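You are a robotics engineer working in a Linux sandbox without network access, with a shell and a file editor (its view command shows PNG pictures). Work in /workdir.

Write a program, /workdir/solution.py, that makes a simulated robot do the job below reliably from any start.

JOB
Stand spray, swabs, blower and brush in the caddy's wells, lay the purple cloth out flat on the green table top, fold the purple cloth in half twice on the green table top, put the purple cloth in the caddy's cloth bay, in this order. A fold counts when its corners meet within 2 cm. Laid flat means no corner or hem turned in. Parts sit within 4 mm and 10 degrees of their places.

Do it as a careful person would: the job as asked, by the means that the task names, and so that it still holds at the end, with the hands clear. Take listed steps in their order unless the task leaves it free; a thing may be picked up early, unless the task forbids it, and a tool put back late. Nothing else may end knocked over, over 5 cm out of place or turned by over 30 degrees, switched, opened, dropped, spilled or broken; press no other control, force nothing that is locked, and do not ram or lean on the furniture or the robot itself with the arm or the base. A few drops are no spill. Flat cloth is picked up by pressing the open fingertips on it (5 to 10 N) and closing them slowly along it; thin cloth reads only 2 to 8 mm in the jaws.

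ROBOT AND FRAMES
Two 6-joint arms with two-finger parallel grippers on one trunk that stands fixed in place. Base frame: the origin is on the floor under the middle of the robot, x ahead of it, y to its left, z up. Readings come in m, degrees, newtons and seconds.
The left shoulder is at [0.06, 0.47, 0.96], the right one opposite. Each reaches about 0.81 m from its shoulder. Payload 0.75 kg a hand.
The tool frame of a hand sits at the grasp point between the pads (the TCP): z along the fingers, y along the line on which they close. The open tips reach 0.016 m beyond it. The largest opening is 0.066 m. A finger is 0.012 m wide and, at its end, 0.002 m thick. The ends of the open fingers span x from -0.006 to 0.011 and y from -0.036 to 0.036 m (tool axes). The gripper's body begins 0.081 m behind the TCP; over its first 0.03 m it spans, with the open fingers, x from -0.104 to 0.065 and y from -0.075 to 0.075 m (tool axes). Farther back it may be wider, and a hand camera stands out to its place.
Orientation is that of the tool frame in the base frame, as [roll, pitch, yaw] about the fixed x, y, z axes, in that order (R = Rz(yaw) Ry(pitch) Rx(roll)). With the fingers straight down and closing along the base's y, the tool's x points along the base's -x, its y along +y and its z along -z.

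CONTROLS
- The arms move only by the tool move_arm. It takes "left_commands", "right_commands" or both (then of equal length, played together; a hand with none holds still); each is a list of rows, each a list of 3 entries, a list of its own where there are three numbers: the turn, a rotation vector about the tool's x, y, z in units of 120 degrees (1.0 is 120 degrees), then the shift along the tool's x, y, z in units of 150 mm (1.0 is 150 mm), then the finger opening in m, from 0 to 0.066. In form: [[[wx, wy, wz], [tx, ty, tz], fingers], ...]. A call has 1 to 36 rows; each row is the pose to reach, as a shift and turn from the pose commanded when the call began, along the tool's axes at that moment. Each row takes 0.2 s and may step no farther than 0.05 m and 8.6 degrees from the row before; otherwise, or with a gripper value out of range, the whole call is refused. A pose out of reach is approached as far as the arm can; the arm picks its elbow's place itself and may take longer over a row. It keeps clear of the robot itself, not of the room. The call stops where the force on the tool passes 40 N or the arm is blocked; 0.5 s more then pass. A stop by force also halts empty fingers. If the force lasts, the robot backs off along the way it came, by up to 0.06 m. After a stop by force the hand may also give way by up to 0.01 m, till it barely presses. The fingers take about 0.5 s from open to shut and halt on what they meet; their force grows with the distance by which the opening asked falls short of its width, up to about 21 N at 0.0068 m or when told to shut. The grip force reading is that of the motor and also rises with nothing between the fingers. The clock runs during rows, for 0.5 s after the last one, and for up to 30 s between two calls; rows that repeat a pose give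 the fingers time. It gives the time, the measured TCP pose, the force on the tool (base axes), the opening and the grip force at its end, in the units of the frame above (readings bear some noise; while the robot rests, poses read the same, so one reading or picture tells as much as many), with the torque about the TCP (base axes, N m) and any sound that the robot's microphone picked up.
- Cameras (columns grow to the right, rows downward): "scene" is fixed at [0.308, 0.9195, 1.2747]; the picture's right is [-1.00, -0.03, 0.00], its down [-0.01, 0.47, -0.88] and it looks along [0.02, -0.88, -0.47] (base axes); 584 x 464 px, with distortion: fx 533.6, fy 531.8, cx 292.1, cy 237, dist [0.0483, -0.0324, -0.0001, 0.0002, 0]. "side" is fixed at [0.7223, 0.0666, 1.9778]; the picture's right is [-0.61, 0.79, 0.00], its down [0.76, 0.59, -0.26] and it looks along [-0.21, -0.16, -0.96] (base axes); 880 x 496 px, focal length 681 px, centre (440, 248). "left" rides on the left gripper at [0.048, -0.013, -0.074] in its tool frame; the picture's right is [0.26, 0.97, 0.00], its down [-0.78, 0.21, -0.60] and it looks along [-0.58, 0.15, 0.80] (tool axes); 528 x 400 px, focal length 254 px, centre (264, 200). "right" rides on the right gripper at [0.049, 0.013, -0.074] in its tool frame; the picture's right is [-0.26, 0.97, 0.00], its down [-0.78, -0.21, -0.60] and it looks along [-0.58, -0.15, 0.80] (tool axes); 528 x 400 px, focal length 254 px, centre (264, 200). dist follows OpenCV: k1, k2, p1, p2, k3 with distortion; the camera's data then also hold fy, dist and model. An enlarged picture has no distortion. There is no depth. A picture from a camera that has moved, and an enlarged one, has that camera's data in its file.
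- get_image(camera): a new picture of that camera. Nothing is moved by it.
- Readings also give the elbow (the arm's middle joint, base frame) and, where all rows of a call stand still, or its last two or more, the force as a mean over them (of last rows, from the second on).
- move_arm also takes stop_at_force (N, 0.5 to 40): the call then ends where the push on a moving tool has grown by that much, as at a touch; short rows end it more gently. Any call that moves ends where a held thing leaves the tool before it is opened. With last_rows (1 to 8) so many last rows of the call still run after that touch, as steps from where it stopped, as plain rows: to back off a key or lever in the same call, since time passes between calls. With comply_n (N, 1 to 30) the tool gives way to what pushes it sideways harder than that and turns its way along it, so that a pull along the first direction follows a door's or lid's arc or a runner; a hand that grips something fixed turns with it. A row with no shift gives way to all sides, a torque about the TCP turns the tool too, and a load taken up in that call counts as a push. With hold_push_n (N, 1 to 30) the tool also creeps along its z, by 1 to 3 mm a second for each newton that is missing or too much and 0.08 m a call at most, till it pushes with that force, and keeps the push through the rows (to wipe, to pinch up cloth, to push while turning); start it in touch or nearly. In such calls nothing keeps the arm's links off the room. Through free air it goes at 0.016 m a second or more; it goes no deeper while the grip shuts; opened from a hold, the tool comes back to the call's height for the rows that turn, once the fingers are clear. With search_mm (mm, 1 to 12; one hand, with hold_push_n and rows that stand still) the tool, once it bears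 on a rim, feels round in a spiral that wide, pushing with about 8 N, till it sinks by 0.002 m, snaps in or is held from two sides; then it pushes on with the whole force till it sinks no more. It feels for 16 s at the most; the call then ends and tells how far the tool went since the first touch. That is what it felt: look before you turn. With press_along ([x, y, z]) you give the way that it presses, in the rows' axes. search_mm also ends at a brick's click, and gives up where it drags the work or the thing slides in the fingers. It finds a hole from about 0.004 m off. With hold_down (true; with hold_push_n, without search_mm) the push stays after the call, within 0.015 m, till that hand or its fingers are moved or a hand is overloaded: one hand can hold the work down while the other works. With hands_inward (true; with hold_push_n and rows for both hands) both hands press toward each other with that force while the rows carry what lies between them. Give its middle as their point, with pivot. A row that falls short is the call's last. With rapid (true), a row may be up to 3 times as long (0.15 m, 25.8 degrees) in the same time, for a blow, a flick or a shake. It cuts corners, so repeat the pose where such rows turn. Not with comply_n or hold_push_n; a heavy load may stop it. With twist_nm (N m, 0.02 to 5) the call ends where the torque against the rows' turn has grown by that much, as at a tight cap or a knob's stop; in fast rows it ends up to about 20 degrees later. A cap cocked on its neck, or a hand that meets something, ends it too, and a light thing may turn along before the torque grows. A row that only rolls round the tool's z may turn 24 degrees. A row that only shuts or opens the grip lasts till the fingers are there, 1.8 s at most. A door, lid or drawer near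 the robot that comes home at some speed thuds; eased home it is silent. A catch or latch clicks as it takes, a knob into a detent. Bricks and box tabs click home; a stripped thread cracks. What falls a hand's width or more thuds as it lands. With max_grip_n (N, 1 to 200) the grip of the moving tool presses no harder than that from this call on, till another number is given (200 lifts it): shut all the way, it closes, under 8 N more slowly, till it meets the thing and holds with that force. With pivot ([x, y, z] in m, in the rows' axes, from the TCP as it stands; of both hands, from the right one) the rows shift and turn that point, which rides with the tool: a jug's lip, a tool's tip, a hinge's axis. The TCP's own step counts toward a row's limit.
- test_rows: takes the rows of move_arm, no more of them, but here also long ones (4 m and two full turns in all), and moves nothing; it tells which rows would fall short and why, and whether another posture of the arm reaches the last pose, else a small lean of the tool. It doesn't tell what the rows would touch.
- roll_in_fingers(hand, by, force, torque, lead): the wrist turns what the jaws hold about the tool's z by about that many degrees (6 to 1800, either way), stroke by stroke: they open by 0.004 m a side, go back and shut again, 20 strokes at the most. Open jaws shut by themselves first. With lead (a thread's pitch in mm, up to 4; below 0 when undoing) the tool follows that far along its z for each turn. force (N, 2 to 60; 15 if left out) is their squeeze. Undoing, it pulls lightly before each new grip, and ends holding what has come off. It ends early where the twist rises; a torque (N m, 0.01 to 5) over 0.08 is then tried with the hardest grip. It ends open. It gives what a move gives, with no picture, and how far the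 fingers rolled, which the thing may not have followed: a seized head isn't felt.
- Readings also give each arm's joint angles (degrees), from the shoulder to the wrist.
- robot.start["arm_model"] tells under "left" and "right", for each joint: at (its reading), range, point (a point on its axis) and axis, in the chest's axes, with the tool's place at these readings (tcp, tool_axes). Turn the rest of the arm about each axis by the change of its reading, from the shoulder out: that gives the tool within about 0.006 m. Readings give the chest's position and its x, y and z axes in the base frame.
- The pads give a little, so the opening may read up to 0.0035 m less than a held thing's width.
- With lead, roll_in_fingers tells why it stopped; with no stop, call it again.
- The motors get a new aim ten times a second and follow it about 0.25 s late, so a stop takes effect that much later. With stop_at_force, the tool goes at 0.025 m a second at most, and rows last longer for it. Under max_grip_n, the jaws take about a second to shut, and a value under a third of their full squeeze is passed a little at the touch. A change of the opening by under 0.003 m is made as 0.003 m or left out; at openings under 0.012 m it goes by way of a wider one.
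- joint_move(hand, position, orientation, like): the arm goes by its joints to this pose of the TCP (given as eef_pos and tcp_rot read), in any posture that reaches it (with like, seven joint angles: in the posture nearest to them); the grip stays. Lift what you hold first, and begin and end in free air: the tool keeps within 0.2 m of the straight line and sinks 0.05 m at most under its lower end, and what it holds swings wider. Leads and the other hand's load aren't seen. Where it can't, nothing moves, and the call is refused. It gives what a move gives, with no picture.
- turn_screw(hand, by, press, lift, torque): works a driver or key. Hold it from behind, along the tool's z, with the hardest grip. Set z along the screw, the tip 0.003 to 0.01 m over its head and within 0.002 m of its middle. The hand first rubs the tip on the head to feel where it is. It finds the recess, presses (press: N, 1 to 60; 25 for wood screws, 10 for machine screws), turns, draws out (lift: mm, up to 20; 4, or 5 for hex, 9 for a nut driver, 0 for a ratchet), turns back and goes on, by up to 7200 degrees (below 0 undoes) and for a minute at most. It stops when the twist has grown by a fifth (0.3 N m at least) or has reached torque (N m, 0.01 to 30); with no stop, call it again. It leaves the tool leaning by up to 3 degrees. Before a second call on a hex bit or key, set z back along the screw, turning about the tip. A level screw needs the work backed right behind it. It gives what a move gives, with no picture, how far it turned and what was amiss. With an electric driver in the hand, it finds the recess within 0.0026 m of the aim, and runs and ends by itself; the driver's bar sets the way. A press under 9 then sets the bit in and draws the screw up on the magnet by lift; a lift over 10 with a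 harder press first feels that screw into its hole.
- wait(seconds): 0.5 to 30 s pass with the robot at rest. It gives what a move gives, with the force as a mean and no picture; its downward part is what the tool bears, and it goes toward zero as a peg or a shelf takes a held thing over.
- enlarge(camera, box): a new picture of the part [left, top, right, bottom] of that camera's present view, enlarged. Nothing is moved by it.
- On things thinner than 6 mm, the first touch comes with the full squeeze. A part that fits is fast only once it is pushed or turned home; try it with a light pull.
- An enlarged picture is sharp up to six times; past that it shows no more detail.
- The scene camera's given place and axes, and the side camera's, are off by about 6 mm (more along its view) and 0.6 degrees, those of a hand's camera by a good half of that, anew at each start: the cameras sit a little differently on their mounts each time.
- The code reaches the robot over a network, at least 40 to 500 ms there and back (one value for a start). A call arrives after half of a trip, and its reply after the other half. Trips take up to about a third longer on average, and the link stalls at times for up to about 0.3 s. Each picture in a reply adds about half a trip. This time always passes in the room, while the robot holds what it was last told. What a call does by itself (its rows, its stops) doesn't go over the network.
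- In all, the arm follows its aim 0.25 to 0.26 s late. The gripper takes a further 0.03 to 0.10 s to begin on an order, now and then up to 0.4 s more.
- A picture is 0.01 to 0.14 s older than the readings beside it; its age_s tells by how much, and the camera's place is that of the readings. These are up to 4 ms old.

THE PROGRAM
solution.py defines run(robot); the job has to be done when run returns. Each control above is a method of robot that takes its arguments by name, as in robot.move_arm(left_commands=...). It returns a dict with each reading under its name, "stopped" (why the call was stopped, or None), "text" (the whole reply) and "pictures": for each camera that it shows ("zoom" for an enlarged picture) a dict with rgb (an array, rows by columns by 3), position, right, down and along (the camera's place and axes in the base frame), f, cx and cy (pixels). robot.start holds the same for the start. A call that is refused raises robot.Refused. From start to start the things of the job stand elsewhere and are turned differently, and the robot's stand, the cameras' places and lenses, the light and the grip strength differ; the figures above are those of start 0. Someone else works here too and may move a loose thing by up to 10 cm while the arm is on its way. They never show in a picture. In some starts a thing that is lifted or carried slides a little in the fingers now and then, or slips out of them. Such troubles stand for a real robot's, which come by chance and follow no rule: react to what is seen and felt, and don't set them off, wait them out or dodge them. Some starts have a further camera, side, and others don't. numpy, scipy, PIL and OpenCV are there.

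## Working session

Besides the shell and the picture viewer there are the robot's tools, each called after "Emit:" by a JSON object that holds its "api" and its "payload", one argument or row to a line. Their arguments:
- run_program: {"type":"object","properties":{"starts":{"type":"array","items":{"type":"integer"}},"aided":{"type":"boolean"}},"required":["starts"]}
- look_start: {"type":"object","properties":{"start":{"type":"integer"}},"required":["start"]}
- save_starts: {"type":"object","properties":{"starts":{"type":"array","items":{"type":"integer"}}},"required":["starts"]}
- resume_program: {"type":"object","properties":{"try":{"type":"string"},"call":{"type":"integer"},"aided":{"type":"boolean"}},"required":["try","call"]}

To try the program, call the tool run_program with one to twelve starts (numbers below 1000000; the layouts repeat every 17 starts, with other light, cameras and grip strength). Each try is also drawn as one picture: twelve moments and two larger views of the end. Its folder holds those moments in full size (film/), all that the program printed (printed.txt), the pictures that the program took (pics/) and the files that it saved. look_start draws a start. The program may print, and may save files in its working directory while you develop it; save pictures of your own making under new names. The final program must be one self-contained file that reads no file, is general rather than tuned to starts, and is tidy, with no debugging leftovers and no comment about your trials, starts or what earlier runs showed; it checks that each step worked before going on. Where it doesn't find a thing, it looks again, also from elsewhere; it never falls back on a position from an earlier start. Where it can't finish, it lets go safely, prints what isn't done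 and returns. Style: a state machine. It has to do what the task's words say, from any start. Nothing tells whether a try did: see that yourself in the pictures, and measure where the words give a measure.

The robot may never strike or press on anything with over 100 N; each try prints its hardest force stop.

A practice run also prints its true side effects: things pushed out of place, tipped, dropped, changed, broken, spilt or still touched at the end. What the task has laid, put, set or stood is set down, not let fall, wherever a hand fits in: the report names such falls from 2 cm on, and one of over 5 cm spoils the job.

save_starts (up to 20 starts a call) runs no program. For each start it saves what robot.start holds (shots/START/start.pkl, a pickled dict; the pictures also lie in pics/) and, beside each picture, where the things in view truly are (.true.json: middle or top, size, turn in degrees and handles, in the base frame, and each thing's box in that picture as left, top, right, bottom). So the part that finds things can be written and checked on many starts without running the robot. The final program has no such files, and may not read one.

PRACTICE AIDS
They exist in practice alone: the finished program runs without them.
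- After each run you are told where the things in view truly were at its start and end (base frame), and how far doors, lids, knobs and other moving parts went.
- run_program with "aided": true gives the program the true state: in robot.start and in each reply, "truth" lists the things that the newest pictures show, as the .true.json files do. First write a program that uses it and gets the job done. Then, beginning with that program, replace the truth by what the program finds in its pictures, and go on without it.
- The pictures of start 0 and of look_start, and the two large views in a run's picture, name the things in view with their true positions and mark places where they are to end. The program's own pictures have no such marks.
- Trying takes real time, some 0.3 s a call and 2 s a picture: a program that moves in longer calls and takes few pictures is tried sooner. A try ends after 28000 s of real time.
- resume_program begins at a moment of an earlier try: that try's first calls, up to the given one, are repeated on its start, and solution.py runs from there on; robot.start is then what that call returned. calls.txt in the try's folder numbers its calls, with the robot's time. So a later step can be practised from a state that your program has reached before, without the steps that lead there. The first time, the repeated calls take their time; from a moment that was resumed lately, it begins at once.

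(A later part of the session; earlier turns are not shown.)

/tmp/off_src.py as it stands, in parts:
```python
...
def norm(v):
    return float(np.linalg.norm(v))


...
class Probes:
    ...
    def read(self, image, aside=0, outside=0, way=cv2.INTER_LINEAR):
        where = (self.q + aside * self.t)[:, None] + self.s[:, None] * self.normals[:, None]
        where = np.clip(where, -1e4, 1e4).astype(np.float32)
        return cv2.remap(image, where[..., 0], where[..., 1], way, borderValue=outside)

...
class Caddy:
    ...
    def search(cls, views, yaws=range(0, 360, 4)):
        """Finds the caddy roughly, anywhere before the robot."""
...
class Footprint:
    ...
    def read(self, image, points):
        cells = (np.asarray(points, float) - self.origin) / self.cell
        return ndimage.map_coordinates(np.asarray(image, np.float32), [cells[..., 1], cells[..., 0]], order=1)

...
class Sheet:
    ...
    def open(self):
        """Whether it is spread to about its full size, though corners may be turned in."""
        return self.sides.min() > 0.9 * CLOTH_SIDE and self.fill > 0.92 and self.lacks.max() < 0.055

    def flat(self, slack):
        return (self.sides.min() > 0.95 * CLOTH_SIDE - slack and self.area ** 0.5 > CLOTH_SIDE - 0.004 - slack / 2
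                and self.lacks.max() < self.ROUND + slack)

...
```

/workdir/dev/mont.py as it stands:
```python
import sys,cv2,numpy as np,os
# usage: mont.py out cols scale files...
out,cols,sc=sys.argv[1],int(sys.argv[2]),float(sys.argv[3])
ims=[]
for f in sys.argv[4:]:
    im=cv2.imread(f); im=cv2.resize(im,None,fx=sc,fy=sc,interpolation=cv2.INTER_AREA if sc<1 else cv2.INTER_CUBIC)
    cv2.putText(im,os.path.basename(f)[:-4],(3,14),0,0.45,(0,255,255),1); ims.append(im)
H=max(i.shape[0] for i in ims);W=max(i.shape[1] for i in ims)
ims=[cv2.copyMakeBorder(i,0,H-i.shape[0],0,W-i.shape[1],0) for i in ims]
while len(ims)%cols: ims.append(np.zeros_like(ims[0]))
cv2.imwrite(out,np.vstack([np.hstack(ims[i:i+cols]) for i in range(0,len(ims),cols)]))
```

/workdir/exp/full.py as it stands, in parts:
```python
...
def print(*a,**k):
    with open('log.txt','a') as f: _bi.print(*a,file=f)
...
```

```bash
cd /workdir; cat > /tmp/pw.py <<'E'
import glob,re,ast,collections,numpy as np,sys
for p in sorted(glob.glob('/workdir/runs/%s*/log.txt'%sys.argv[1])):
    L=open(p).read().splitlines(); on=0; o=''
    for i,l in enumerate(L[:-1]):
        if l.startswith('fold_once') or l.startswith('fold '): on=1; o=''
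        if on and re.match(r'\s+(pressed|gathered|shut) ',l): o+=' '+re.sub(r'\s+',' ',re.search(r'\[.*?\]',l)[0]).replace('[ ','[')
        if on and 'close' in l and 'down' in l: o+=' dn'
        m=re.search(r'scan d(\d+) area (0\.5[0-9]).*open \S+ (\[\[.*\]\])',l)
        if m and on:
            on=0; C=np.array(ast.literal_eval(m[3])); C=C[np.argsort(C[:,0])]
            n,f=[c[np.argsort(c[:,2],kind='stable')] for c in (C[:2],C[2:])]
            print(p.split('/')[-2].replace('start','')[-2:],'near',n[0],n[1]-n[0],'far',f[0],f[1]-f[0],o)
E
python /tmp/pw.py 095; grep -A22 "^fold_once" runs/095_start55/log.txt | cut -c1-200; grep -B3 "^fold_once" runs/095_start5[2578]/log.txt | grep scan | cut -c17-150
```

```text
51 near [ 376 -135    1] [  9 -38   0] far [ 690 -114    1] [  4 -49   0]  [-162 149 -169 148] [-150 139 -158 136] [-149 131 -159 131] dn
52 near [ 356 -212    1] [-9 -2  1] far [ 655 -201    1] [15 14  1]  [-160 154 -153 146] [-147 143 -142 142] [-146 143 -141 141] dn
53 near [ 370 -162    1] [5 4 0] far [ 672 -140    3] [12  5  1]  [-160 149 -161 148] [-149 139 -149 135] [-145 140 -143 137] dn
54 near [ 366 -146    1] [  4 -11   0] far [ 658 -115    1] [21  5  1]  [-160 149 -155 151] [-149 141 -144 144] [-148 140 -143 141] dn
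55 near [ 366 -156    1] [-7 -6  1] far [ 664 -136    1] [15 17  0]  [-162 150 -151 136] [-151 138 -138 137] [-145 139 -139 137] dn
57 near [ 351 -222    2] [6 8 1] far [ 665 -193    7] [-11 -15  16]  [-160 152 -145 149] [-149 144 -135 143] [-146 144 -135 142] dn
58 near [ 364 -171    1] [5 9 1] far [ 675 -153    1] [ 3 20  0]  [-157 156 -150 156] [-146 146 -138 147] [-143 147 -136 148] dn
59 near [ 369 -233    1] [44 57  4] far [ 671 -193    1] [  5 -19   0]  [-133 149 -158 156] [-136 135 -149 144] [-135 129 -141 147] dn
62 near [ 362 -166    1] [-6  2 11] far [ 668 -151    1] [ 4 23  0]  [-156 157 -151 164] [-143 147 -139 152] [-143 146 -140 149] dn
63 near [ 361 -155    1] [  2 -14   0] far [ 671 -150    1] [ 6 15  2]  [-156 155 -150 152] [-144 145 -136 142] [-146 143 -136 143] dn
65 near [ 359 -166    1] [21 -1 13] far [ 671 -142    1] [  2 -12   2]  [-154 153 -150 155] [-142 141 -142 146] [-138 145 -141 144] dn
fold_once  call 275 t 565.5 real 24.7
      sure left 0 18
      level left -0.0093 [ 0.13  0.11  0.13  0.16  0.11  0.14  0.08  0.22 -0.01  0.43]
      level right -0.0025 [0.13 0.15 0.12 0.14 0.15 0.19 0.13 0.17 0.12 0.3 ]
   ridge (array([-0.2, -0.6,  6.9]), 'yaw -90 lean 30 slope -0.009', array([-8.9,  8.3, 10. ])) (array([-0.4, -0.9,  2.2]), 'yaw -89 lean 2 slope -0.002', array([-3.6,  0.2,  9.8]))
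       pressed [-162  150 -151  136] w [0.0379, 0.0379]
       gathered [-151  138 -138  137] w [0.0151, 0.0144]
       shut [-145  139 -139  137] w [0.0017, 0.0017]
  snap 10 ridge [[0.337, -0.013, 0.741], [0.342, -0.321, 0.741], [0.618, -0.333, 0.744], [0.621, -0.019, 0.741]] 0.9 0.76 {}
  close 11 up [[-6, 299, -157], [-16, -3, -144], [4, -19, -142], [4, 293, -154]]
   widths [0.0017, 0.0017]
  close 12 down [[-290, -147, -37], [16, -123, -38], [30, -106, -38], [-283, -141, -38]]
inspect  call 314 t 641.7 real 30.7
   scan d013 area 0.51  open 0.5 [[359, -162, 2], [664, -136, 1], [679, -119, 1], [366, -156, 1]]
     sheet [155, 315, 152, 318] fill 1.01 lacks [6, -2, -2, 0] raised [1, 1, 1, 1] at [364, -161] pairs [9, 22, 298, 306, 315, 322]
reach  call 323 t 666.9 real 31.3
fold_again  call 323 t 666.9 real 31.3
      sure left 0 24
      level left 0.0249 [-0.1   0.06  0.12  0.1   0.15  0.12  0.04  0.12  0.06  0.03  0.22]
      level right 0.0312 [0.16 0.26 0.22 0.23 0.24 0.26 0.21 0.26 0.26 0.29 0.43]
   ridge (array([ 1. , -0.8,  6. ]), 'yaw -87 lean 30 slope 0.025', array([-4.8,  5.2,  5.7])) (array([ 0. , -0.7,  2.9]), 'yaw -85 lean 11 slope 0.031', array([-3.7, -2.4,  6.2]))
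       pressed [-17  -9 289 305] w [0.0499, 0.0502]
       gathered [-10  -6 269 284] w [0.0149, 0.017]
/log.txt-   scan d005 area 0.99  open 0.95 [[303, -109, 1], [357, -397, 1], [655, -368, 1], [613, -57, 2]]
/log.txt-   scan d009 area 0.98  open 0.95 [[322, -14, 1], [338, -316, 1], [625, -321, 1], [634, -10, 1]]
/log.txt-   scan d011 area 0.98  open 0.95 [[558, -378, 1], [600, -79, 1], [289, -36, 1], [267, -329, 21]]
/log.txt-   scan d013 area 1.01  open 0.98 [[581, -311, 12], [584, -5, 1], [271, -4, 1], [275, -314, 1]]
```

```bash
cd /workdir; cat > /tmp/f1.py <<'E'
import glob,re,ast,numpy as np,sys
for p in sorted(glob.glob('/workdir/runs/09[345]*/log.txt')):
    L=open(p).read().splitlines(); on=0; flat=None
    for i,l in enumerate(L[:-1]):
        m=re.search(r'scan d(\d+) area ([\d.]+).*open \S+ (\[\[.*\]\])',l)
        if m and float(m[2])>.9: flat=np.array(ast.literal_eval(m[3])); sh=L[i+1]; pr=None; yaw=None
        if flat is not None and pr is None and re.match(r'\s+pressed',l): pr=np.array(re.search(r'\[(.*?)\]',l)[1].split(),int); yaw=re.search(r'yaw (-?\d+)',L[i-1])[1]
        if m and .48<float(m[2])<.6 and flat is not None and pr is not None:
            C=np.array(ast.literal_eval(m[3])); o=''
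            c=flat.mean(0); far=flat[:,0]>c[0]; left=flat[:,1]>c[1]
            ax=C[~left].mean(0)-C[left].mean(0); ax=ax[:2]/np.linalg.norm(ax[:2]); R=np.array([ax,[ax[1],-ax[0]]])
            for s,k in ((left,0),(~left,2)):
                t,b=C[s&~far][0],C[s&far][0]; d=R@(t-b)[:2]
                o+=' | n%d f%d diff %3d -> longer %3d along %3d z %2d %2d'%(-pr[k],pr[k+1],-pr[k]-pr[k+1],d[1],d[0],t[2],b[2])
            print(p.split('/')[-2].replace('_start','_')[1:],yaw,o); flat=None
E
python /tmp/f1.py
```

```text
93_17 -84  | n156 f152 diff   4 -> longer   4 along  -4 z  1  1 | n158 f155 diff   3 -> longer  12 along  -1 z  1  6
93_18 -77  | n157 f156 diff   1 -> longer   3 along   4 z  1  1 | n158 f149 diff   9 -> longer  10 along  -2 z  1  4
93_21 -87  | n156 f148 diff   8 -> longer   4 along   6 z  2  1 | n161 f153 diff   8 -> longer   2 along   7 z  1  1
93_21 -90  | n165 f151 diff  14 -> longer  23 along  -2 z  1  1 | n156 f147 diff   9 -> longer  20 along   0 z  6  1
93_22 -93  | n167 f146 diff  21 -> longer  37 along  -4 z  1  1 | n157 f152 diff   5 -> longer  -1 along  -3 z  5  3
93_23 -91  | n154 f153 diff   1 -> longer   9 along   2 z  1  1 | n146 f158 diff -12 -> longer   6 along   0 z  1  7
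93_27 -80  | n155 f155 diff   0 -> longer   7 along  11 z  1  2 | n148 f156 diff  -8 -> longer  -6 along  10 z  1  1
93_30 -84  | n157 f154 diff   3 -> longer   4 along  16 z  2  1 | n156 f155 diff   1 -> longer   9 along  -2 z  4  1
93_31 -84  | n160 f147 diff  13 -> longer   1 along   1 z 19  2 | n156 f149 diff   7 -> longer   4 along  -4 z  1  1
94_34 -81  | n162 f138 diff  24 -> longer  47 along -14 z  1  1 | n158 f140 diff  18 -> longer  54 along -13 z  1  1
94_35 -82  | n160 f154 diff   6 -> longer   0 along  -2 z  2  1 | n160 f152 diff   8 -> longer  12 along   1 z  7  5
94_37 -83  | n158 f147 diff  11 -> longer   5 along  -5 z  3  1 | n157 f157 diff   0 -> longer   0 along  -2 z  9  9
94_41 -91  | n164 f148 diff  16 -> longer  15 along  15 z  1  1 | n149 f156 diff  -7 -> longer  19 along  12 z  1  1
94_42 -83  | n126 f157 diff -31 -> longer  37 along  17 z  1  8 | n128 f179 diff -51 -> longer   3 along  22 z  3  1
94_43 -88  | n161 f150 diff  11 -> longer  17 along  -5 z  1  1 | n153 f149 diff   4 -> longer  23 along -11 z 18  1
94_49 -84  | n151 f153 diff  -2 -> longer   0 along  19 z  1  1 | n149 f159 diff -10 -> longer   1 along  -8 z 12  2
95_51 -80  | n162 f149 diff  13 -> longer  38 along   7 z  1  1 | n169 f148 diff  21 -> longer  49 along   1 z  1  1
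95_52 -81  | n160 f154 diff   6 -> longer   1 along  -9 z  2  1 | n153 f146 diff   7 -> longer  13 along -15 z  1  2
95_53 -82  | n160 f149 diff  11 -> longer   3 along  -5 z  1  1 | n161 f148 diff  13 -> longer   4 along -12 z  3  4
95_54 -86  | n160 f149 diff  11 -> longer  11 along   2 z  1  1 | n155 f151 diff   4 -> longer   2 along -21 z  1  2
95_55 -90  | n162 f150 diff  12 -> longer   5 along  -7 z  2  1 | n151 f136 diff  15 -> longer  15 along -16 z  1  1
95_57 -98  | n160 f152 diff   8 -> longer   7 along  -6 z  2  3 | n145 f149 diff  -4 -> longer  14 along -11 z 23  7
95_58 -90  | n157 f156 diff   1 -> longer   8 along  -5 z  1  2 | n150 f156 diff  -6 -> longer  19 along  -4 z  1  1
95_59 -85  | n133 f149 diff -16 -> longer  56 along -44 z  1  5 | n158 f156 diff   2 -> longer  19 along   4 z  1  1
95_62 -88  | n156 f157 diff  -1 -> longer  -2 along  -5 z 12  1 | n151 f164 diff -13 -> longer  22 along  -5 z  1  1
95_63 -91  | n156 f155 diff   1 -> longer  14 along   1 z  1  1 | n150 f152 diff  -2 -> longer  14 along  -6 z  1  3
95_65 -93  | n154 f153 diff   1 -> longer   2 along  20 z 14  1 | n150 f155 diff  -5 -> longer  12 along   1 z  3  1
```

```bash
cd /workdir; for s in 52 57 63 53 54 55 58 62 65; do echo "== $s"; awk '/^fold_again/{n++} n==1' runs/095_start$s/log.txt | awk '/^inspect|^recover/{exit} 1' | grep -v "sure\|^fold\|snap\|level\|mid\|far \|down\|widths" | sed 's/array//g;s/yaw -*[0-9]* //g;s/move_arm stopped in//;s/the held.*//' | tr -s ' ' | sed "s/, *(\[[^]]*\]))/)/g" | cut -c1-130; done
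```

```text
== 52
 ridge (([0.1, 0.6, 5.5]), 'lean 30 slope 0.022') (([-1.1, 0.7, 3.8]), 'lean 11 slope 0.019')
 pressed [-14 -4 295 311] w [0.0505, 0.0502]
 gathered [ -9 -20 273 289] w [0.0149, 0.017]
 shut [ -1 -27 269 286] w [0.0027, 0.0022]
 close 11 up [[1, -15, 7], [161, -28, -132], [184, -13, -131], [-40, 100, -101]]
 close 13 off [[-16, -14, -54], [-10, -5, -72], [12, 10, -71], [-121, 106, -51]]
== 57
 ridge (([ 3.1, -2.2, 4.4]), 'lean 30 slope 0.028') (([-1.3, 0.1, 2.6]), 'lean 11 slope 0.031')
 pressed [-13 -8 291 303] w [0.0496, 0.05]
 gathered [-10 -4 272 284] w [0.0152, 0.016]
 shut [ -2 -21 264 277] w [0.0032, 0.0016]
 close 17 up [[192, 18, -120], [-39, 95, -79], [-1, -20, 0], [178, 4, -103]]
 close 19 off [[4, -1, -63], [-107, 69, -47], [-13, -18, -50], [-4, -18, -63]]
== 63
 ridge (([ 1.4, -1.1, 4.8]), 'lean 30 slope 0.029') (([-0.2, -1.1, 3.6]), 'lean 11 slope 0.039')
 pressed [-14 -13 296 303] w [0.0496, 0.05]
 gathered [-12 -7 275 282] w [0.0167, 0.0167]
 shut [-34 2 261 272] w [0.0027, 0.002]
 close 27 up [[169, 1, -128], [159, -13, -129], [3, -11, -5], [-19, 103, -82]]
 close 29 off [[17, 1, -69], [10, -20, -71], [-19, -11, -57], [-111, 75, -57]]
== 53
 ridge (([ 0.3, -0.5, 5.7]), 'lean 30 slope 0.021') (([-0.2, -1.4, 2.8]), 'lean 11 slope 0.022')
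 pressed [-19 -14 283 296] w [0.0496, 0.05]
 gathered [-11 -9 266 274] w [0.0172, 0.0146]
 shut [ -4 -3 264 271] w [0.008, 0.0022]
 !! wedged 1 ['left']
 shut [ -3 -2 265 273] w [0.0076, 0.0022]
 !! wedged 2 ['left']
 ridge (([0.5, 1.2, 5.6]), 'lean 30 slope 0.021')
 pressed [ -7 -5 258 267] w [0.0506, 0.0022]
 gathered [ -6 -3 259 267] w [0.0156, 0.0022]
 shut [ -4 -3 259 268] w [0.0088, 0.0022]
trouble: a hand got no proper hold of the cloth
== 54
 ridge (([0.2, 0.6, 5. ]), 'lean 20 slope 0.024') (([1.2, 0.3, 4.3]), 'lean 43 slope -0.023')
 pressed [-19 -17 275 297] w [0.0501, 0.0498]
 gathered [ -5 -7 255 279] w [0.0157, 0.0154]
 shut [-10 -1 252 275] w [0.0022, 0.0025]
 close 27 up [[1, -20, 4], [159, -15, -126], [182, -11, -125], [-11, -3, -9]]
 close 29 off [[-4, -9, -46], [5, -25, -72], [14, -28, -72], [-36, -3, -56]]
== 55
 ridge (([ 1. , -0.8, 6. ]), 'lean 30 slope 0.025') (([ 0. , -0.7, 2.9]), 'lean 11 slope 0.031')
 pressed [-17 -9 289 305] w [0.0499, 0.0502]
 gathered [-10 -6 269 284] w [0.0149, 0.017]
 shut [ -2 -1 262 276] w [0.0034, 0.0026]
 close 15 up [[-1, -15, 10], [158, -12, -132], [173, 2, -132], [1, -10, 4]]
 close 17 off [[11, -18, -59], [3, -8, -71], [17, 7, -71], [-14, -8, -51]]
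== 58
 ridge (([2.4, 1.8, 2.7]), 'lean 30 slope 0.021') (([0. , 1.6, 2.1]), 'lean 11 slope 0.033')
 pressed [-13 -9 299 303] w [0.0499, 0.0499]
 gathered [ -4 -2 281 284] w [0.0157, 0.0154]
 shut [ 4 4 277 280] w [0.0022, 0.0022]
 close 19 up [[177, 15, -128], [4, -9, -3], [3, -22, 7], [172, -4, -129]]
 close 21 off [[27, 4, -69], [0, -7, -54], [16, -17, -52], [23, -16, -69]]
== 62
 ridge (([2.3, 0.7, 6.7]), 'lean 30 slope 0.024') (([-1.1, -0.5, 3. ]), 'lean 11 slope 0.035')
 pressed [-12 -5 303 308] w [0.05, 0.05]
 gathered [ -6 -3 280 287] w [0.0168, 0.017]
 shut [ 1 2 277 283] w [0.003, 0.0025]
 close 28 up [[2, -12, 8], [170, -17, -127], [179, 5, -127], [4, -13, -5]]
 close 30 off [[23, -17, -60], [11, -10, -68], [19, 13, -68], [-4, -13, -51]]
== 65
 ridge (([1.7, 0.1, 5.3]), 'lean 30 slope 0.029') (([-0.5, -1.9, 2.5]), 'lean 11 slope 0.033')
 pressed [-12 6 301 302] w [0.0501, 0.0501]
 gathered [ -4 -3 282 282] w [0.0156, 0.018]
 shut [ 0 0 278 278] w [0.003, 0.0021]
 close 19 up [[174, -17, -126], [175, -7, -128], [1, -10, 3], [1, -12, 20]]
 close 21 off [[19, -9, -66], [17, -1, -68], [-11, -12, -51], [10, -13, -62]]
```

```bash
cd /workdir; python dev/mont.py /tmp/m1.png 4 0.75 runs/095_start55/d012* runs/095_start55/d013* runs/095_start58/d016* runs/095_start58/d017* runs/095_start55/d01[5678]* runs/095_start58/d019* runs/095_start58/d02[012]*
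```

```text
(no output)
```

View /tmp/m1.png

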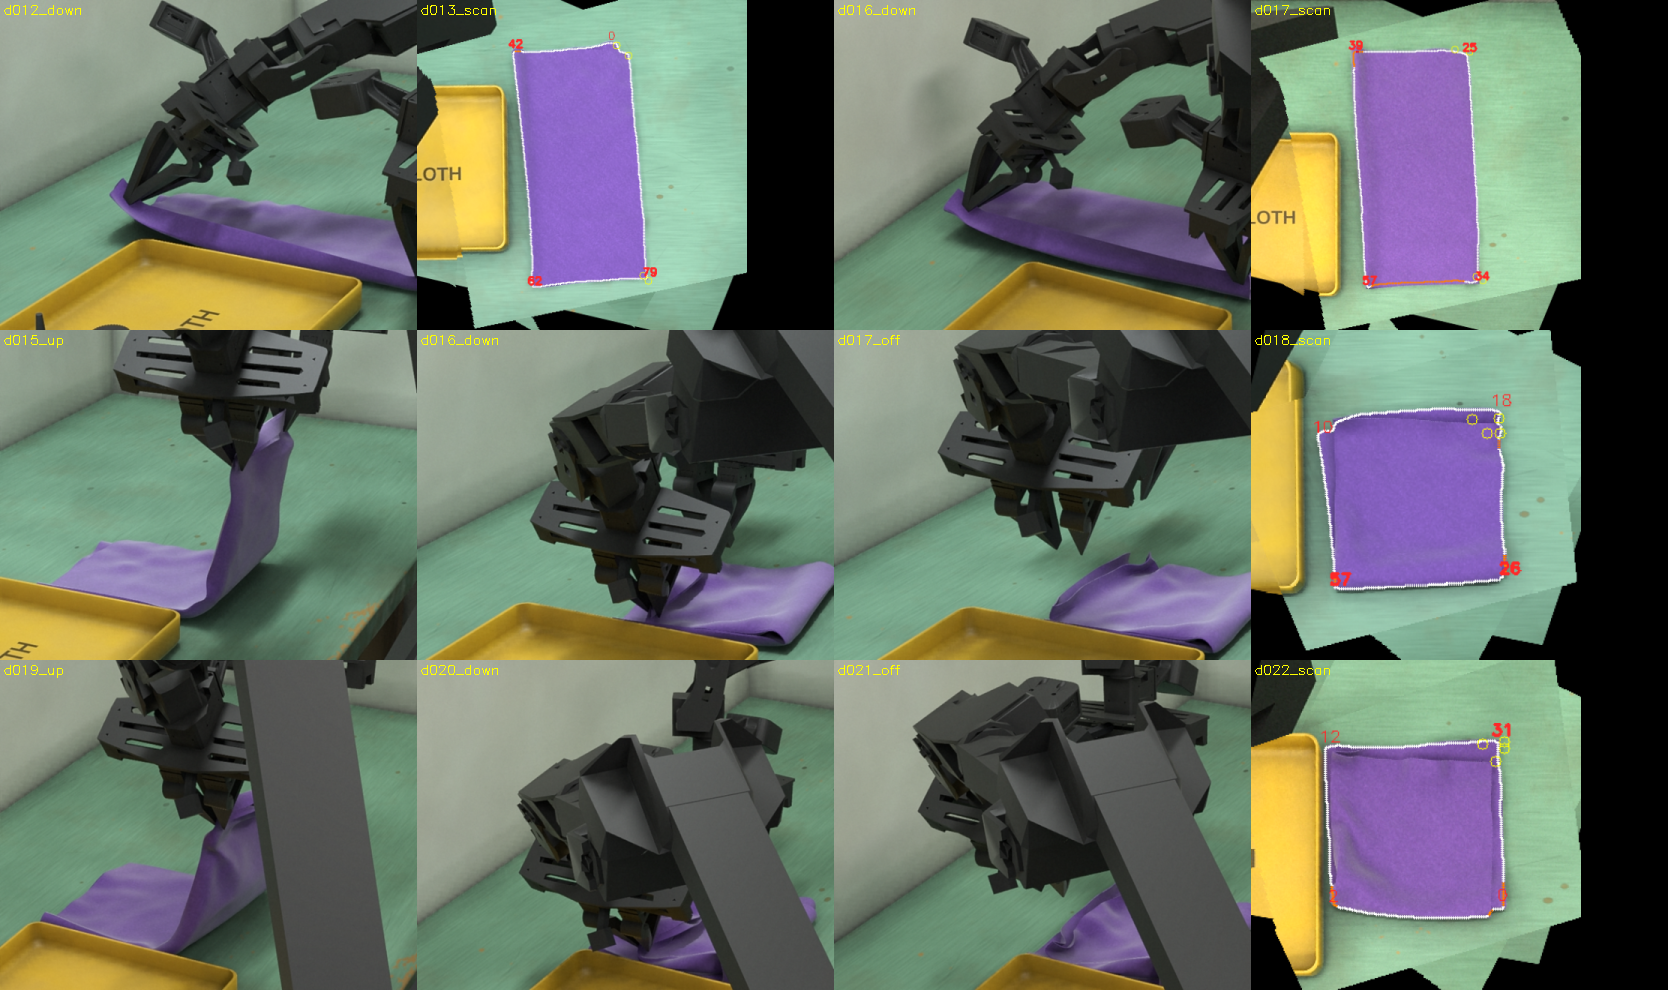

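```bash
cd /workdir; for f in runs/09[345]*/log.txt; do awk -v n=$(echo $f | cut -c7-16) '/^fold/{on=1} on&&/close.*down/{print n, $0; on=0; if(++k>0) exit}' $f; done | sed 's/_start/_/;s/ close [0-9]* down//' | tr -s ' ' | paste - - | cut -c1-220; W=1 python dev/t_fold.py 1 4 | tail -7 | cut -c1-120;  python dev/mont.py /tmp/m1.png 6 0.52 runs/095_start58/d02[4-9]* runs/095_start58/d030* runs/095_start65/d02[4-9]* runs/095_start55/d02[0-5]* ; for s in 55 58 65 62; do echo == $s; awk '/^stow/{n++} n==1' runs/095_start$s/log.txt | awk '/^check_bay/{exit} 1' | grep "close\|shut" | tr -s ' '; done
```

```text
94_34 [[-293, -157, -44], [15, -144, -44], [25, -89, -44], [-282, -108, -44]]	94_35 [[18, -122, -24], [-293, -142, -28], [-295, -143, -28], [20, -134, -23]]
94_37 [[-296, -138, -24], [14, -134, -17], [15, -133, -18], [-291, -131, -26]]	94_41 [[15, -113, -26], [-299, -112, -26], [-284, -127, -26], [27, -134, -26]]
94_42 [[54, -110, -29], [31, -109, -31], [-277, -131, -25], [-255, -167, -31]]	94_43 [[10, -139, -8], [-295, -139, -25], [-290, -120, -25], [20, -114, -25]]
94_46 [[-294, -132, -24], [-298, -128, -29], [16, -127, -29], [17, -142, -29]]	94_49 [[27, -121, -27], [-283, -141, -30], [-265, -139, -29], [19, -122, -18]]
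95_51 [[-288, -113, -55], [-279, -150, -55], [29, -140, -55], [25, -88, -55]]	95_52 [[-296, -144, -25], [12, -132, -26], [28, -118, -25], [-287, -142, -26]]
95_53 [[26, -116, -41], [-283, -139, -45], [-288, -144, -45], [13, -122, -41]]	95_54 [[-273, -140, -36], [16, -99, -36], [35, -95, -34], [-277, -129, -36]]
95_55 [[-290, -147, -37], [16, -123, -38], [30, -106, -38], [-283, -141, -38]]	95_57 [[23, -116, -17], [-285, -136, -21], [-290, -145, -22], [12, -132, -2]]
95_58 [[26, -108, -32], [-283, -135, -32], [-288, -144, -33], [23, -127, -33]]	95_59 [[-277, -151, -26], [30, -134, -26], [25, -114, -26], [-231, -96, -16]]
95_62 [[-285, -147, -19], [29, -133, -29], [32, -109, -29], [-279, -148, -29]]	95_63 [[32, -109, -25], [27, -125, -27], [-282, -146, -27], [-284, -132, -27]]
95_65 [[24, -123, -23], [23, -112, -25], [-291, -135, -25], [-270, -136, -11]]	
      [ 360 -199  160] y   3 l 45 [ 31 -39]  [ 635 -199  160] y  -1 l 16 [15  6]  
      [ 360 -169  125] y   2 l 34 [ 24 -27]  [ 635 -169  125] y  -1 l 20 [18  9]  
      [ 360 -119   80] y   1 l 23 [ 18 -15]  [ 635 -119   80] y  -1 l 24 [21 12]  
      [360 -59  35] y  -1 l 10 [10 -1]  [635 -59  35] y  -1 l 32 [27 19]  
      [360 -19  14] y  -1 l 10 [10 -1]  [635 -19  14] y  -1 l 44 [37 30]  
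   widths [0.0025, 0.0025]
cpu 0.6
== 55
 shut [112 115 125 128] w [0.0026, 0.0036]
 close 20 up [[30, -13, -130], [17, -14, -123], [11, 2, -144], [33, -10, -112]]
 close 21 far [[33, -12, -129], [20, -12, -123], [17, 4, -144], [36, -10, -110]]
 close 22 mid [[47, -4, -100], [26, -5, -109], [34, 6, -109], [39, -3, -104]]
 close 23 mid [[88, -5, -69], [69, -6, -79], [74, 5, -79], [74, -4, -67]]
 close 24 down [[121, -9, -17], [110, -9, -30], [120, 1, -30], [107, -8, -16]]
== 58
 shut [117 133 135 138] w [0.0022, 0.0069]
 shut [116 134 137 138] w [0.0022, 0.0035]
 close 25 up [[13, 25, -148], [36, 9, -107], [39, 13, -137], [14, 2, -140]]
 close 26 far [[5, 14, -149], [29, 0, -106], [29, 3, -138], [-1, -8, -138]]
 close 27 mid [[61, 31, -119], [59, 17, -94], [78, 23, -116], [51, 12, -118]]
 close 28 mid [[115, 24, -67], [88, 10, -50], [117, 14, -50], [109, 3, -67]]
 close 29 down [[134, 17, -29], [104, 3, -21], [128, 7, -16], [128, -4, -33]]
== 65
 shut [109 126 133 135] w [0.0036, 0.0027]
 close 24 up [[18, 3, -148], [18, 19, -154], [33, -18, -112], [21, -6, -129]]
 close 25 far [[8, 1, -149], [9, 16, -156], [26, -22, -113], [11, -9, -129]]
 close 26 mid [[62, 16, -118], [37, 33, -102], [61, -8, -100], [62, 7, -116]]
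 close 27 mid [[86, 14, -69], [86, 29, -72], [69, -10, -75], [81, 3, -79]]
 close 28 down [[136, 4, -27], [138, 20, -26], [109, -18, -20], [122, -6, -28]]
== 62
 shut [121 131 137 146] w [0.0025, 0.0075]
 shut [121 134 139 147] w [0.0025, 0.0083]
 shut [137 118 131 143] w [0.0025, 0.0035]
 close 35 up [[38, -2, -137], [5, 19, -139], [14, 36, -156], [40, -18, -104]]
 close 36 far [[38, 14, -134], [-5, 32, -135], [1, 53, -152], [44, -2, -100]]
 close 37 mid [[81, 16, -109], [33, 51, -107], [35, 53, -106], [67, -2, -86]]
 close 38 mid [[118, 6, -54], [92, 39, -76], [92, 53, -76], [89, -10, -48]]
 close 39 down [[132, -5, -23], [130, 21, -30], [136, 40, -30], [101, -20, -21]]
```

View /tmp/m1.png

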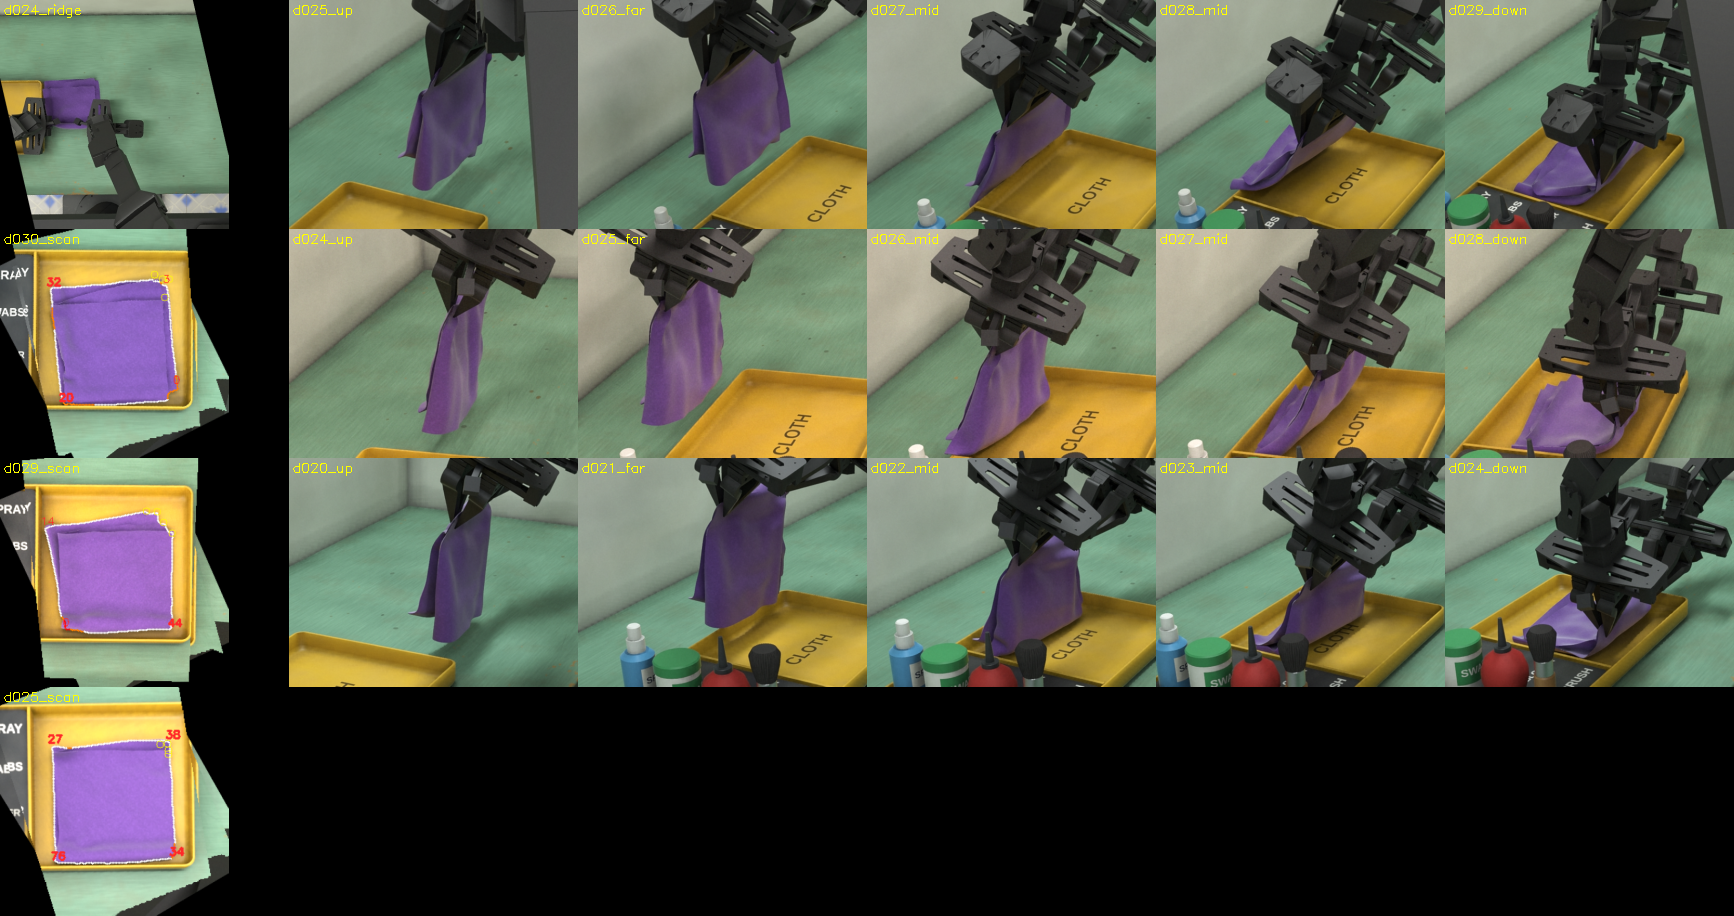

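```bash
cd /workdir; wc -l src/*.py; cat src/h_fold.py
```

```text
   459 src/a_core.py
   237 src/b_caddy.py
   277 src/b_things.py
   205 src/c_survey.py
   377 src/d_stock.py
   154 src/dev.py
   251 src/e_clothsight.py
   410 src/f_cloth.py
   250 src/g_spread.py
   189 src/h_fold.py
   243 src/z_job.py
  3052 total
# ------------------------------------------------------------------ folding the cloth

class Folder:
    """Folds the cloth with both hands, and takes it to the bay."""

    RIDGE = 0.038       # the opening with which a ridge is pinched up
    AROUND = 0.05       # the opening with which an edge of the folded cloth is taken
    BITE = 0.037        # how far within that edge the inner fingertip starts
    INSET = 0.016       # how far from the cloth's sides the hands take hold
    HIGH = 0.17         # how high the hands hold a hanging half
    DESCENT = ((0.18, 0.16), (0.15, 0.125), (0.1, 0.08), (0.04, 0.035), (0.0, 0.014))   # way left, and height
    TURN = ((0.4, 0.8), (0.7, 0.52), (0.9, 0.25), (1, 0.1))     # how an end is turned over: ahead and up, in its lengths
    INTO_BAY = ((0, 0.175), (0, 0.145), (0.25, 0.122), (0.53, 0.09), (0.78, 0.055), (1, 0.02))   # way done, and height

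    def __init__(self, spreader):
        self.spreader, self.hands, self.site, self.arms = spreader, spreader.hands, spreader.site, spreader.arms

    # ---- where to take hold

    def across(self, places):
        """For each hand a pose on the table, a little tilted, with the jaws across the line of the places; or None."""
        line, choices = heading(places[1] - places[0]), []
        for hand, place in zip(HANDS, places):
            wrists = {yaw: wrap(yaw - self.arms[hand].bearing(place)) for yaw in (line, line + 180)}
            options = [((wrist / 300) ** 2 + (lean / 60) ** 2, turn(at(0.033 * direction(line), 0)) @ hand_axes(yaw, lean))
                       for yaw, wrist in wrists.items() if max(abs(wrist), abs(wrist + wrap(-line))) < 145
                       for lean in self.hands.LEANS]
            choices.append([(cost, tip_pose(at(place, TABLE_Z), R)) for cost, R in options
                            if self.hands.can_press(hand, [place], R, self.RIDGE)])
            if not choices[-1]:
                return None
        return self.best_pair(choices)

    def best_pair(self, choices):
        """Of each hand's choices of (cost, pose), the cheapest two that keep the hands apart; or None."""
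        pairs = sorted(itertools.product(*choices), key=lambda pair: pair[0][0] + pair[1][0])
        return next(((a, b) for (_, a), (_, b) in pairs
                     if self.hands.apart(a, b) and self.hands.apart(a, b.shifted(0.04 * UP))), None)

    def middle_grips(self, sheet, shift=0):
        """For each hand a pose at one end of a middle line of the flat cloth; or None."""
        for side in sheet.side_facing(direction(100)), sheet.side_facing(direction(190)):
            a, b = sheet.on_side(side) + shift, sheet.on_side(side + 2) + shift
            poses = self.across([a + self.INSET * unit(b - a), b + self.INSET * unit(a - b)])
            if poses:
                return poses
        return None

    def around(self, hand, point, inward, leaning):
        """Poses with one fingertip on the table beyond a point of an edge, and the other on the layers; with their costs."""
        place = point + (self.BITE - self.AROUND / 2) * inward
        tilt = turn(0.08 * np.cross(at(inward, 0), UP))
        for yaw, lean in itertools.product(heading(inward) + np.array([90, -90]), self.hands.LEANS):
            R, wrist = tilt @ hand_axes(yaw, lean), wrap(yaw - self.arms[hand].bearing(place))
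            if abs(wrist) < 145 and self.hands.can_press(hand, [place], R, self.AROUND):
                yield (wrist / 300) ** 2 + 4 * (R[1, 2] - leaning) ** 2, tip_pose(at(place, TABLE_Z), R)

    def edge_grips(self, sheet, shift=0):
        """For each hand a pose around one end of the folded cloth's near edge; or None."""
        side = sheet.side_facing(direction(180))
        share = (self.INSET + 0.002) / sheet.sides[side]
        a, b = sheet.on_side(side, share) + shift, sheet.on_side(side, 1 - share) + shift
        # For the way to the bay the hands lean apart already, as they must there.
        leanings = (-0.3, 0.6) if sheet.sides.max() < 0.75 * CLOTH_SIDE else (0, 0)
        return self.best_pair([list(self.around(hand, point, direction(heading(b - a) + 90), leaning))
                               for hand, point, leaning in zip(HANDS, (a, b), leanings)])

    def slide_for(self, sheet, grips):
        """The slide after which both hands get to their grips, over the table's edge only if it must be; or None."""
        spreader, front = self.spreader, self.site.caddy.pose.p[0] - Caddy.HALF[0] - 0.015
        insets = 0.04, 0.03, 0.06, 0.09, 0.13, 0.17, 0.018, 0.008, -0.012, -0.025, -0.045
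        for inset, gap in itertools.product(insets, (0.028, 0.018, 0.045)):
            x = max(spreader.edge + inset, Site.STAND_X + 0.03) - sheet.outline[:, 0].min()
            beside = sheet.outline[:, 0] + x > min(front, sheet.middle[0] + x)
            by = np.array([x, spreader.wall - gap - sheet.outline[beside, 1].max()])
            if all(grips(sheet, by + off) for off in ((0, 0), (0.004, -0.004), (0, 0.003))):
                DEV.show("   nearer", by, inset, gap)  # DEV
                return by
        return None

    def slide(self, sheet, by):
        ahead = min(0.4 * ((sheet.outline - sheet.middle) @ unit(by)).max(), 0.06)
        self.hands.drag(sheet.middle + ahead * unit(by), by)

    # ---- drawing it down

    def carry(self, marks, most=45, tilt=(0, 0)):
        """Takes what both hands hold through marks of (the left hand's place, the heading of their line, height).

        They tilt by so many degrees about x and y; the part about y fades as they come down.
        """
        a, b = (self.arms[hand].pose.tip[:2] for hand in HANDS)
        axes, span = [steeper(self.arms[hand].pose.R, most) for hand in HANDS], norm(b - a) + 0.004
        way = []
        for place, line, height in [(a, heading(b - a), 0.08), (a, heading(b - a), self.HIGH)] + marks:
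            tilted = turn(np.radians((tilt[0], tilt[1] * min(height / 0.09, 1), 0))) @ spin(line - heading(b - a))
            way.append(self.hands.both_aloft([at(place + aside * direction(line), TABLE_Z + height) for aside in (0, span)],
                                             [tilted @ R for R in axes]))
        DEV.way(self, way)  # DEV
        self.hands.together(way[:2])
        DEV.close(self, "up"); DEV.show("   widths", [a.width for a in self.arms.values()])  # DEV
        self.hands.together(way[2:3], rest=8)
        DEV.mid(self, way)  # DEV
        self.hands.together(way[3:], step=0.02)
        DEV.close(self, "down")  # DEV
        self.hands.release(*HANDS)

    # ---- the steps

    def fold_once(self, poses):
        """Lifts the cloth by its middle line, so that the halves hang alike, and draws it onto the table.

        That leaves a strip that runs away from the robot, its closed edge toward the caddy.
        """
        hands = self.hands
        hands.pinch_ridge(poses, self.RIDGE)
        a, b = (self.arms[hand].pose.tip[:2] for hand in HANDS)
        goal = np.array([max(self.spreader.edge + 0.04, Site.STAND_X + 0.18), self.spreader.lane])
        start, line = goal - (0, self.DESCENT[0][0]), heading(b - a)
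        self.carry([(a + share * (start - a), line * (1 - share), self.HIGH) for share in (0.25, 0.5, 0.75, 1)]
                   + [(goal - (0, left), 0, height) for left, height in self.DESCENT], most=10)
        hands.middle = goal + (0.14, -0.06)

    def far_corner(self, guess, along):
        """The strip's far open corner, as the right hand sees it from over the strip."""
        cloth = Footprint([self.site.look("right")], guess - 0.01 * along, 0.07)
        if not cloth.found:
            raise Trouble("the far end of the cloth is not to be seen")
        (a, p), (b, q) = (Sheet.hem(cloth, heading(along) - aside) for aside in (0, 90))
        return np.linalg.solve([a, b], [p, q])

    def fold_again(self, poses, sheet):
        """Lifts the strip's near end, draws the far end within reach and lays the one on the other."""
        hands, side = self.hands, sheet.side_facing(direction(180))
        corner, along = sheet.on_side(side + 1, 0), unit(sheet.on_side(side + 2) - sheet.on_side(side))
        half, left = sheet.sides[(side + 1) % 4] / 2, direction(heading(along) + 90)
        hands.pinch_ridge(poses, self.AROUND, still=along)
        axes, radius = [arm.pose.R for arm in self.arms.values()], half - self.BITE
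        asides = [pose.tip[:2] - corner - (self.BITE - self.AROUND / 2) * along for pose in poses]

        def over(point, ahead, height):
            return hands.both_aloft([at(point + aside + ahead * along, TABLE_Z + height) for aside in asides], axes)

        DEV.way(self, [over(corner, *mark) for mark in ((0.02, 0.05), (-0.01, 0.11), (-0.03, radius), (0.02, radius))])  # DEV
        hands.together([over(corner, *mark) for mark in ((0.02, 0.05), (-0.01, 0.11), (-0.03, radius), (0.02, radius))])
        DEV.close(self, "up"); DEV.show("   widths", [a.width for a in self.arms.values()])  # DEV
        # The pinched corners curl inward a little.
        goal = self.far_corner(corner + (half + 0.02) * along, along) - 0.003 * left
        DEV.show("   far", goal, goal - corner); DEV.way(self, [over(goal, radius * share - half, radius * rise) for share, rise in self.TURN])  # DEV
        arc = [over(goal, radius * share - half, radius * rise) for share, rise in self.TURN]
        hands.together(arc[:2])
        for arm in self.arms.values():
            arm.aim = arm.read
        hands.together(arc[2:])
        DEV.close(self, "down")  # DEV
        self.site.rig.set_fingers(dict.fromkeys(HANDS, 0.02), rows=2)
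        self.site.rig.follow(dict(zip(HANDS, zip(over(goal, -0.01, 0.03), over(goal, -0.01, 0.09)))), 0.02)
        DEV.close(self, "off")  # DEV
        hands.middle = goal - half / 2 * along + np.mean(asides, 0)
        for aside in asides[::-1]:
            hands.smooth(goal + aside - 0.056 * along, along)

    def stow(self, poses):
        """Takes the folded cloth by its closed edge, sets its open edge down in the bay and lays it back from there."""
        hands, caddy = self.hands, self.site.caddy
        hands.pinch_ridge(poses, self.AROUND, still=direction(heading(poses[1].tip - poses[0].tip) + 90))
        aside = Caddy.BAY[1] - 0.006 + np.array([0.5, -0.5]) * hands.span()
        # Tilted, the hands keep off the wells, and all layers point away from the way that they are drawn.
        tilt, near = (8, -25), -0.068
        axes = turn(np.radians((*tilt, 0))) @ self.arms["right"].pose.R
        far = next((x for x in (0.11, 0.1, 0.09, 0.08)
                    if hands.aloft("right", caddy.pose.point([x, aside[1], 0.135]), axes).R[2, 2] < -0.6), 0.07)
        self.carry([(caddy.pose.point([far + share * (near - far), aside[0], 0])[:2], np.degrees(caddy.place[2]) - 90, height)
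                    for share, height in self.INTO_BAY], tilt=tilt)
        hands.middle = caddy.pose.point([*Caddy.BAY, 0])[:2]

    def fetch(self, cloth):
        """Takes the cloth out of the bay again and puts it on the table."""
        place = cloth.inside(self.site.caddy.pose.point([*Caddy.BAY, 0])[:2], 0.025)
        poses = (tip_pose(at(place, TABLE_Z + Caddy.FLOOR_Z), hand_axes(yaw, lean))
                 for lean in self.hands.LEANS for yaw in (-45, -70, -20))
        pose = next((pose for pose in poses if self.site.allows("left", pose.shifted(-0.013 * UP), pose.shifted(0.04 * UP))
                     and self.hands.clear(pose.shifted(0.008 * UP), self.hands.GAP)), None)
        if pose is None:
            raise GiveUp("the cloth cannot be taken out of the caddy")
        self.site.use("left")
        self.hands.pinch("left", pose, direction(180))
        self.hands.rise(0.1, "left")
        self.spreader.put_down()
```

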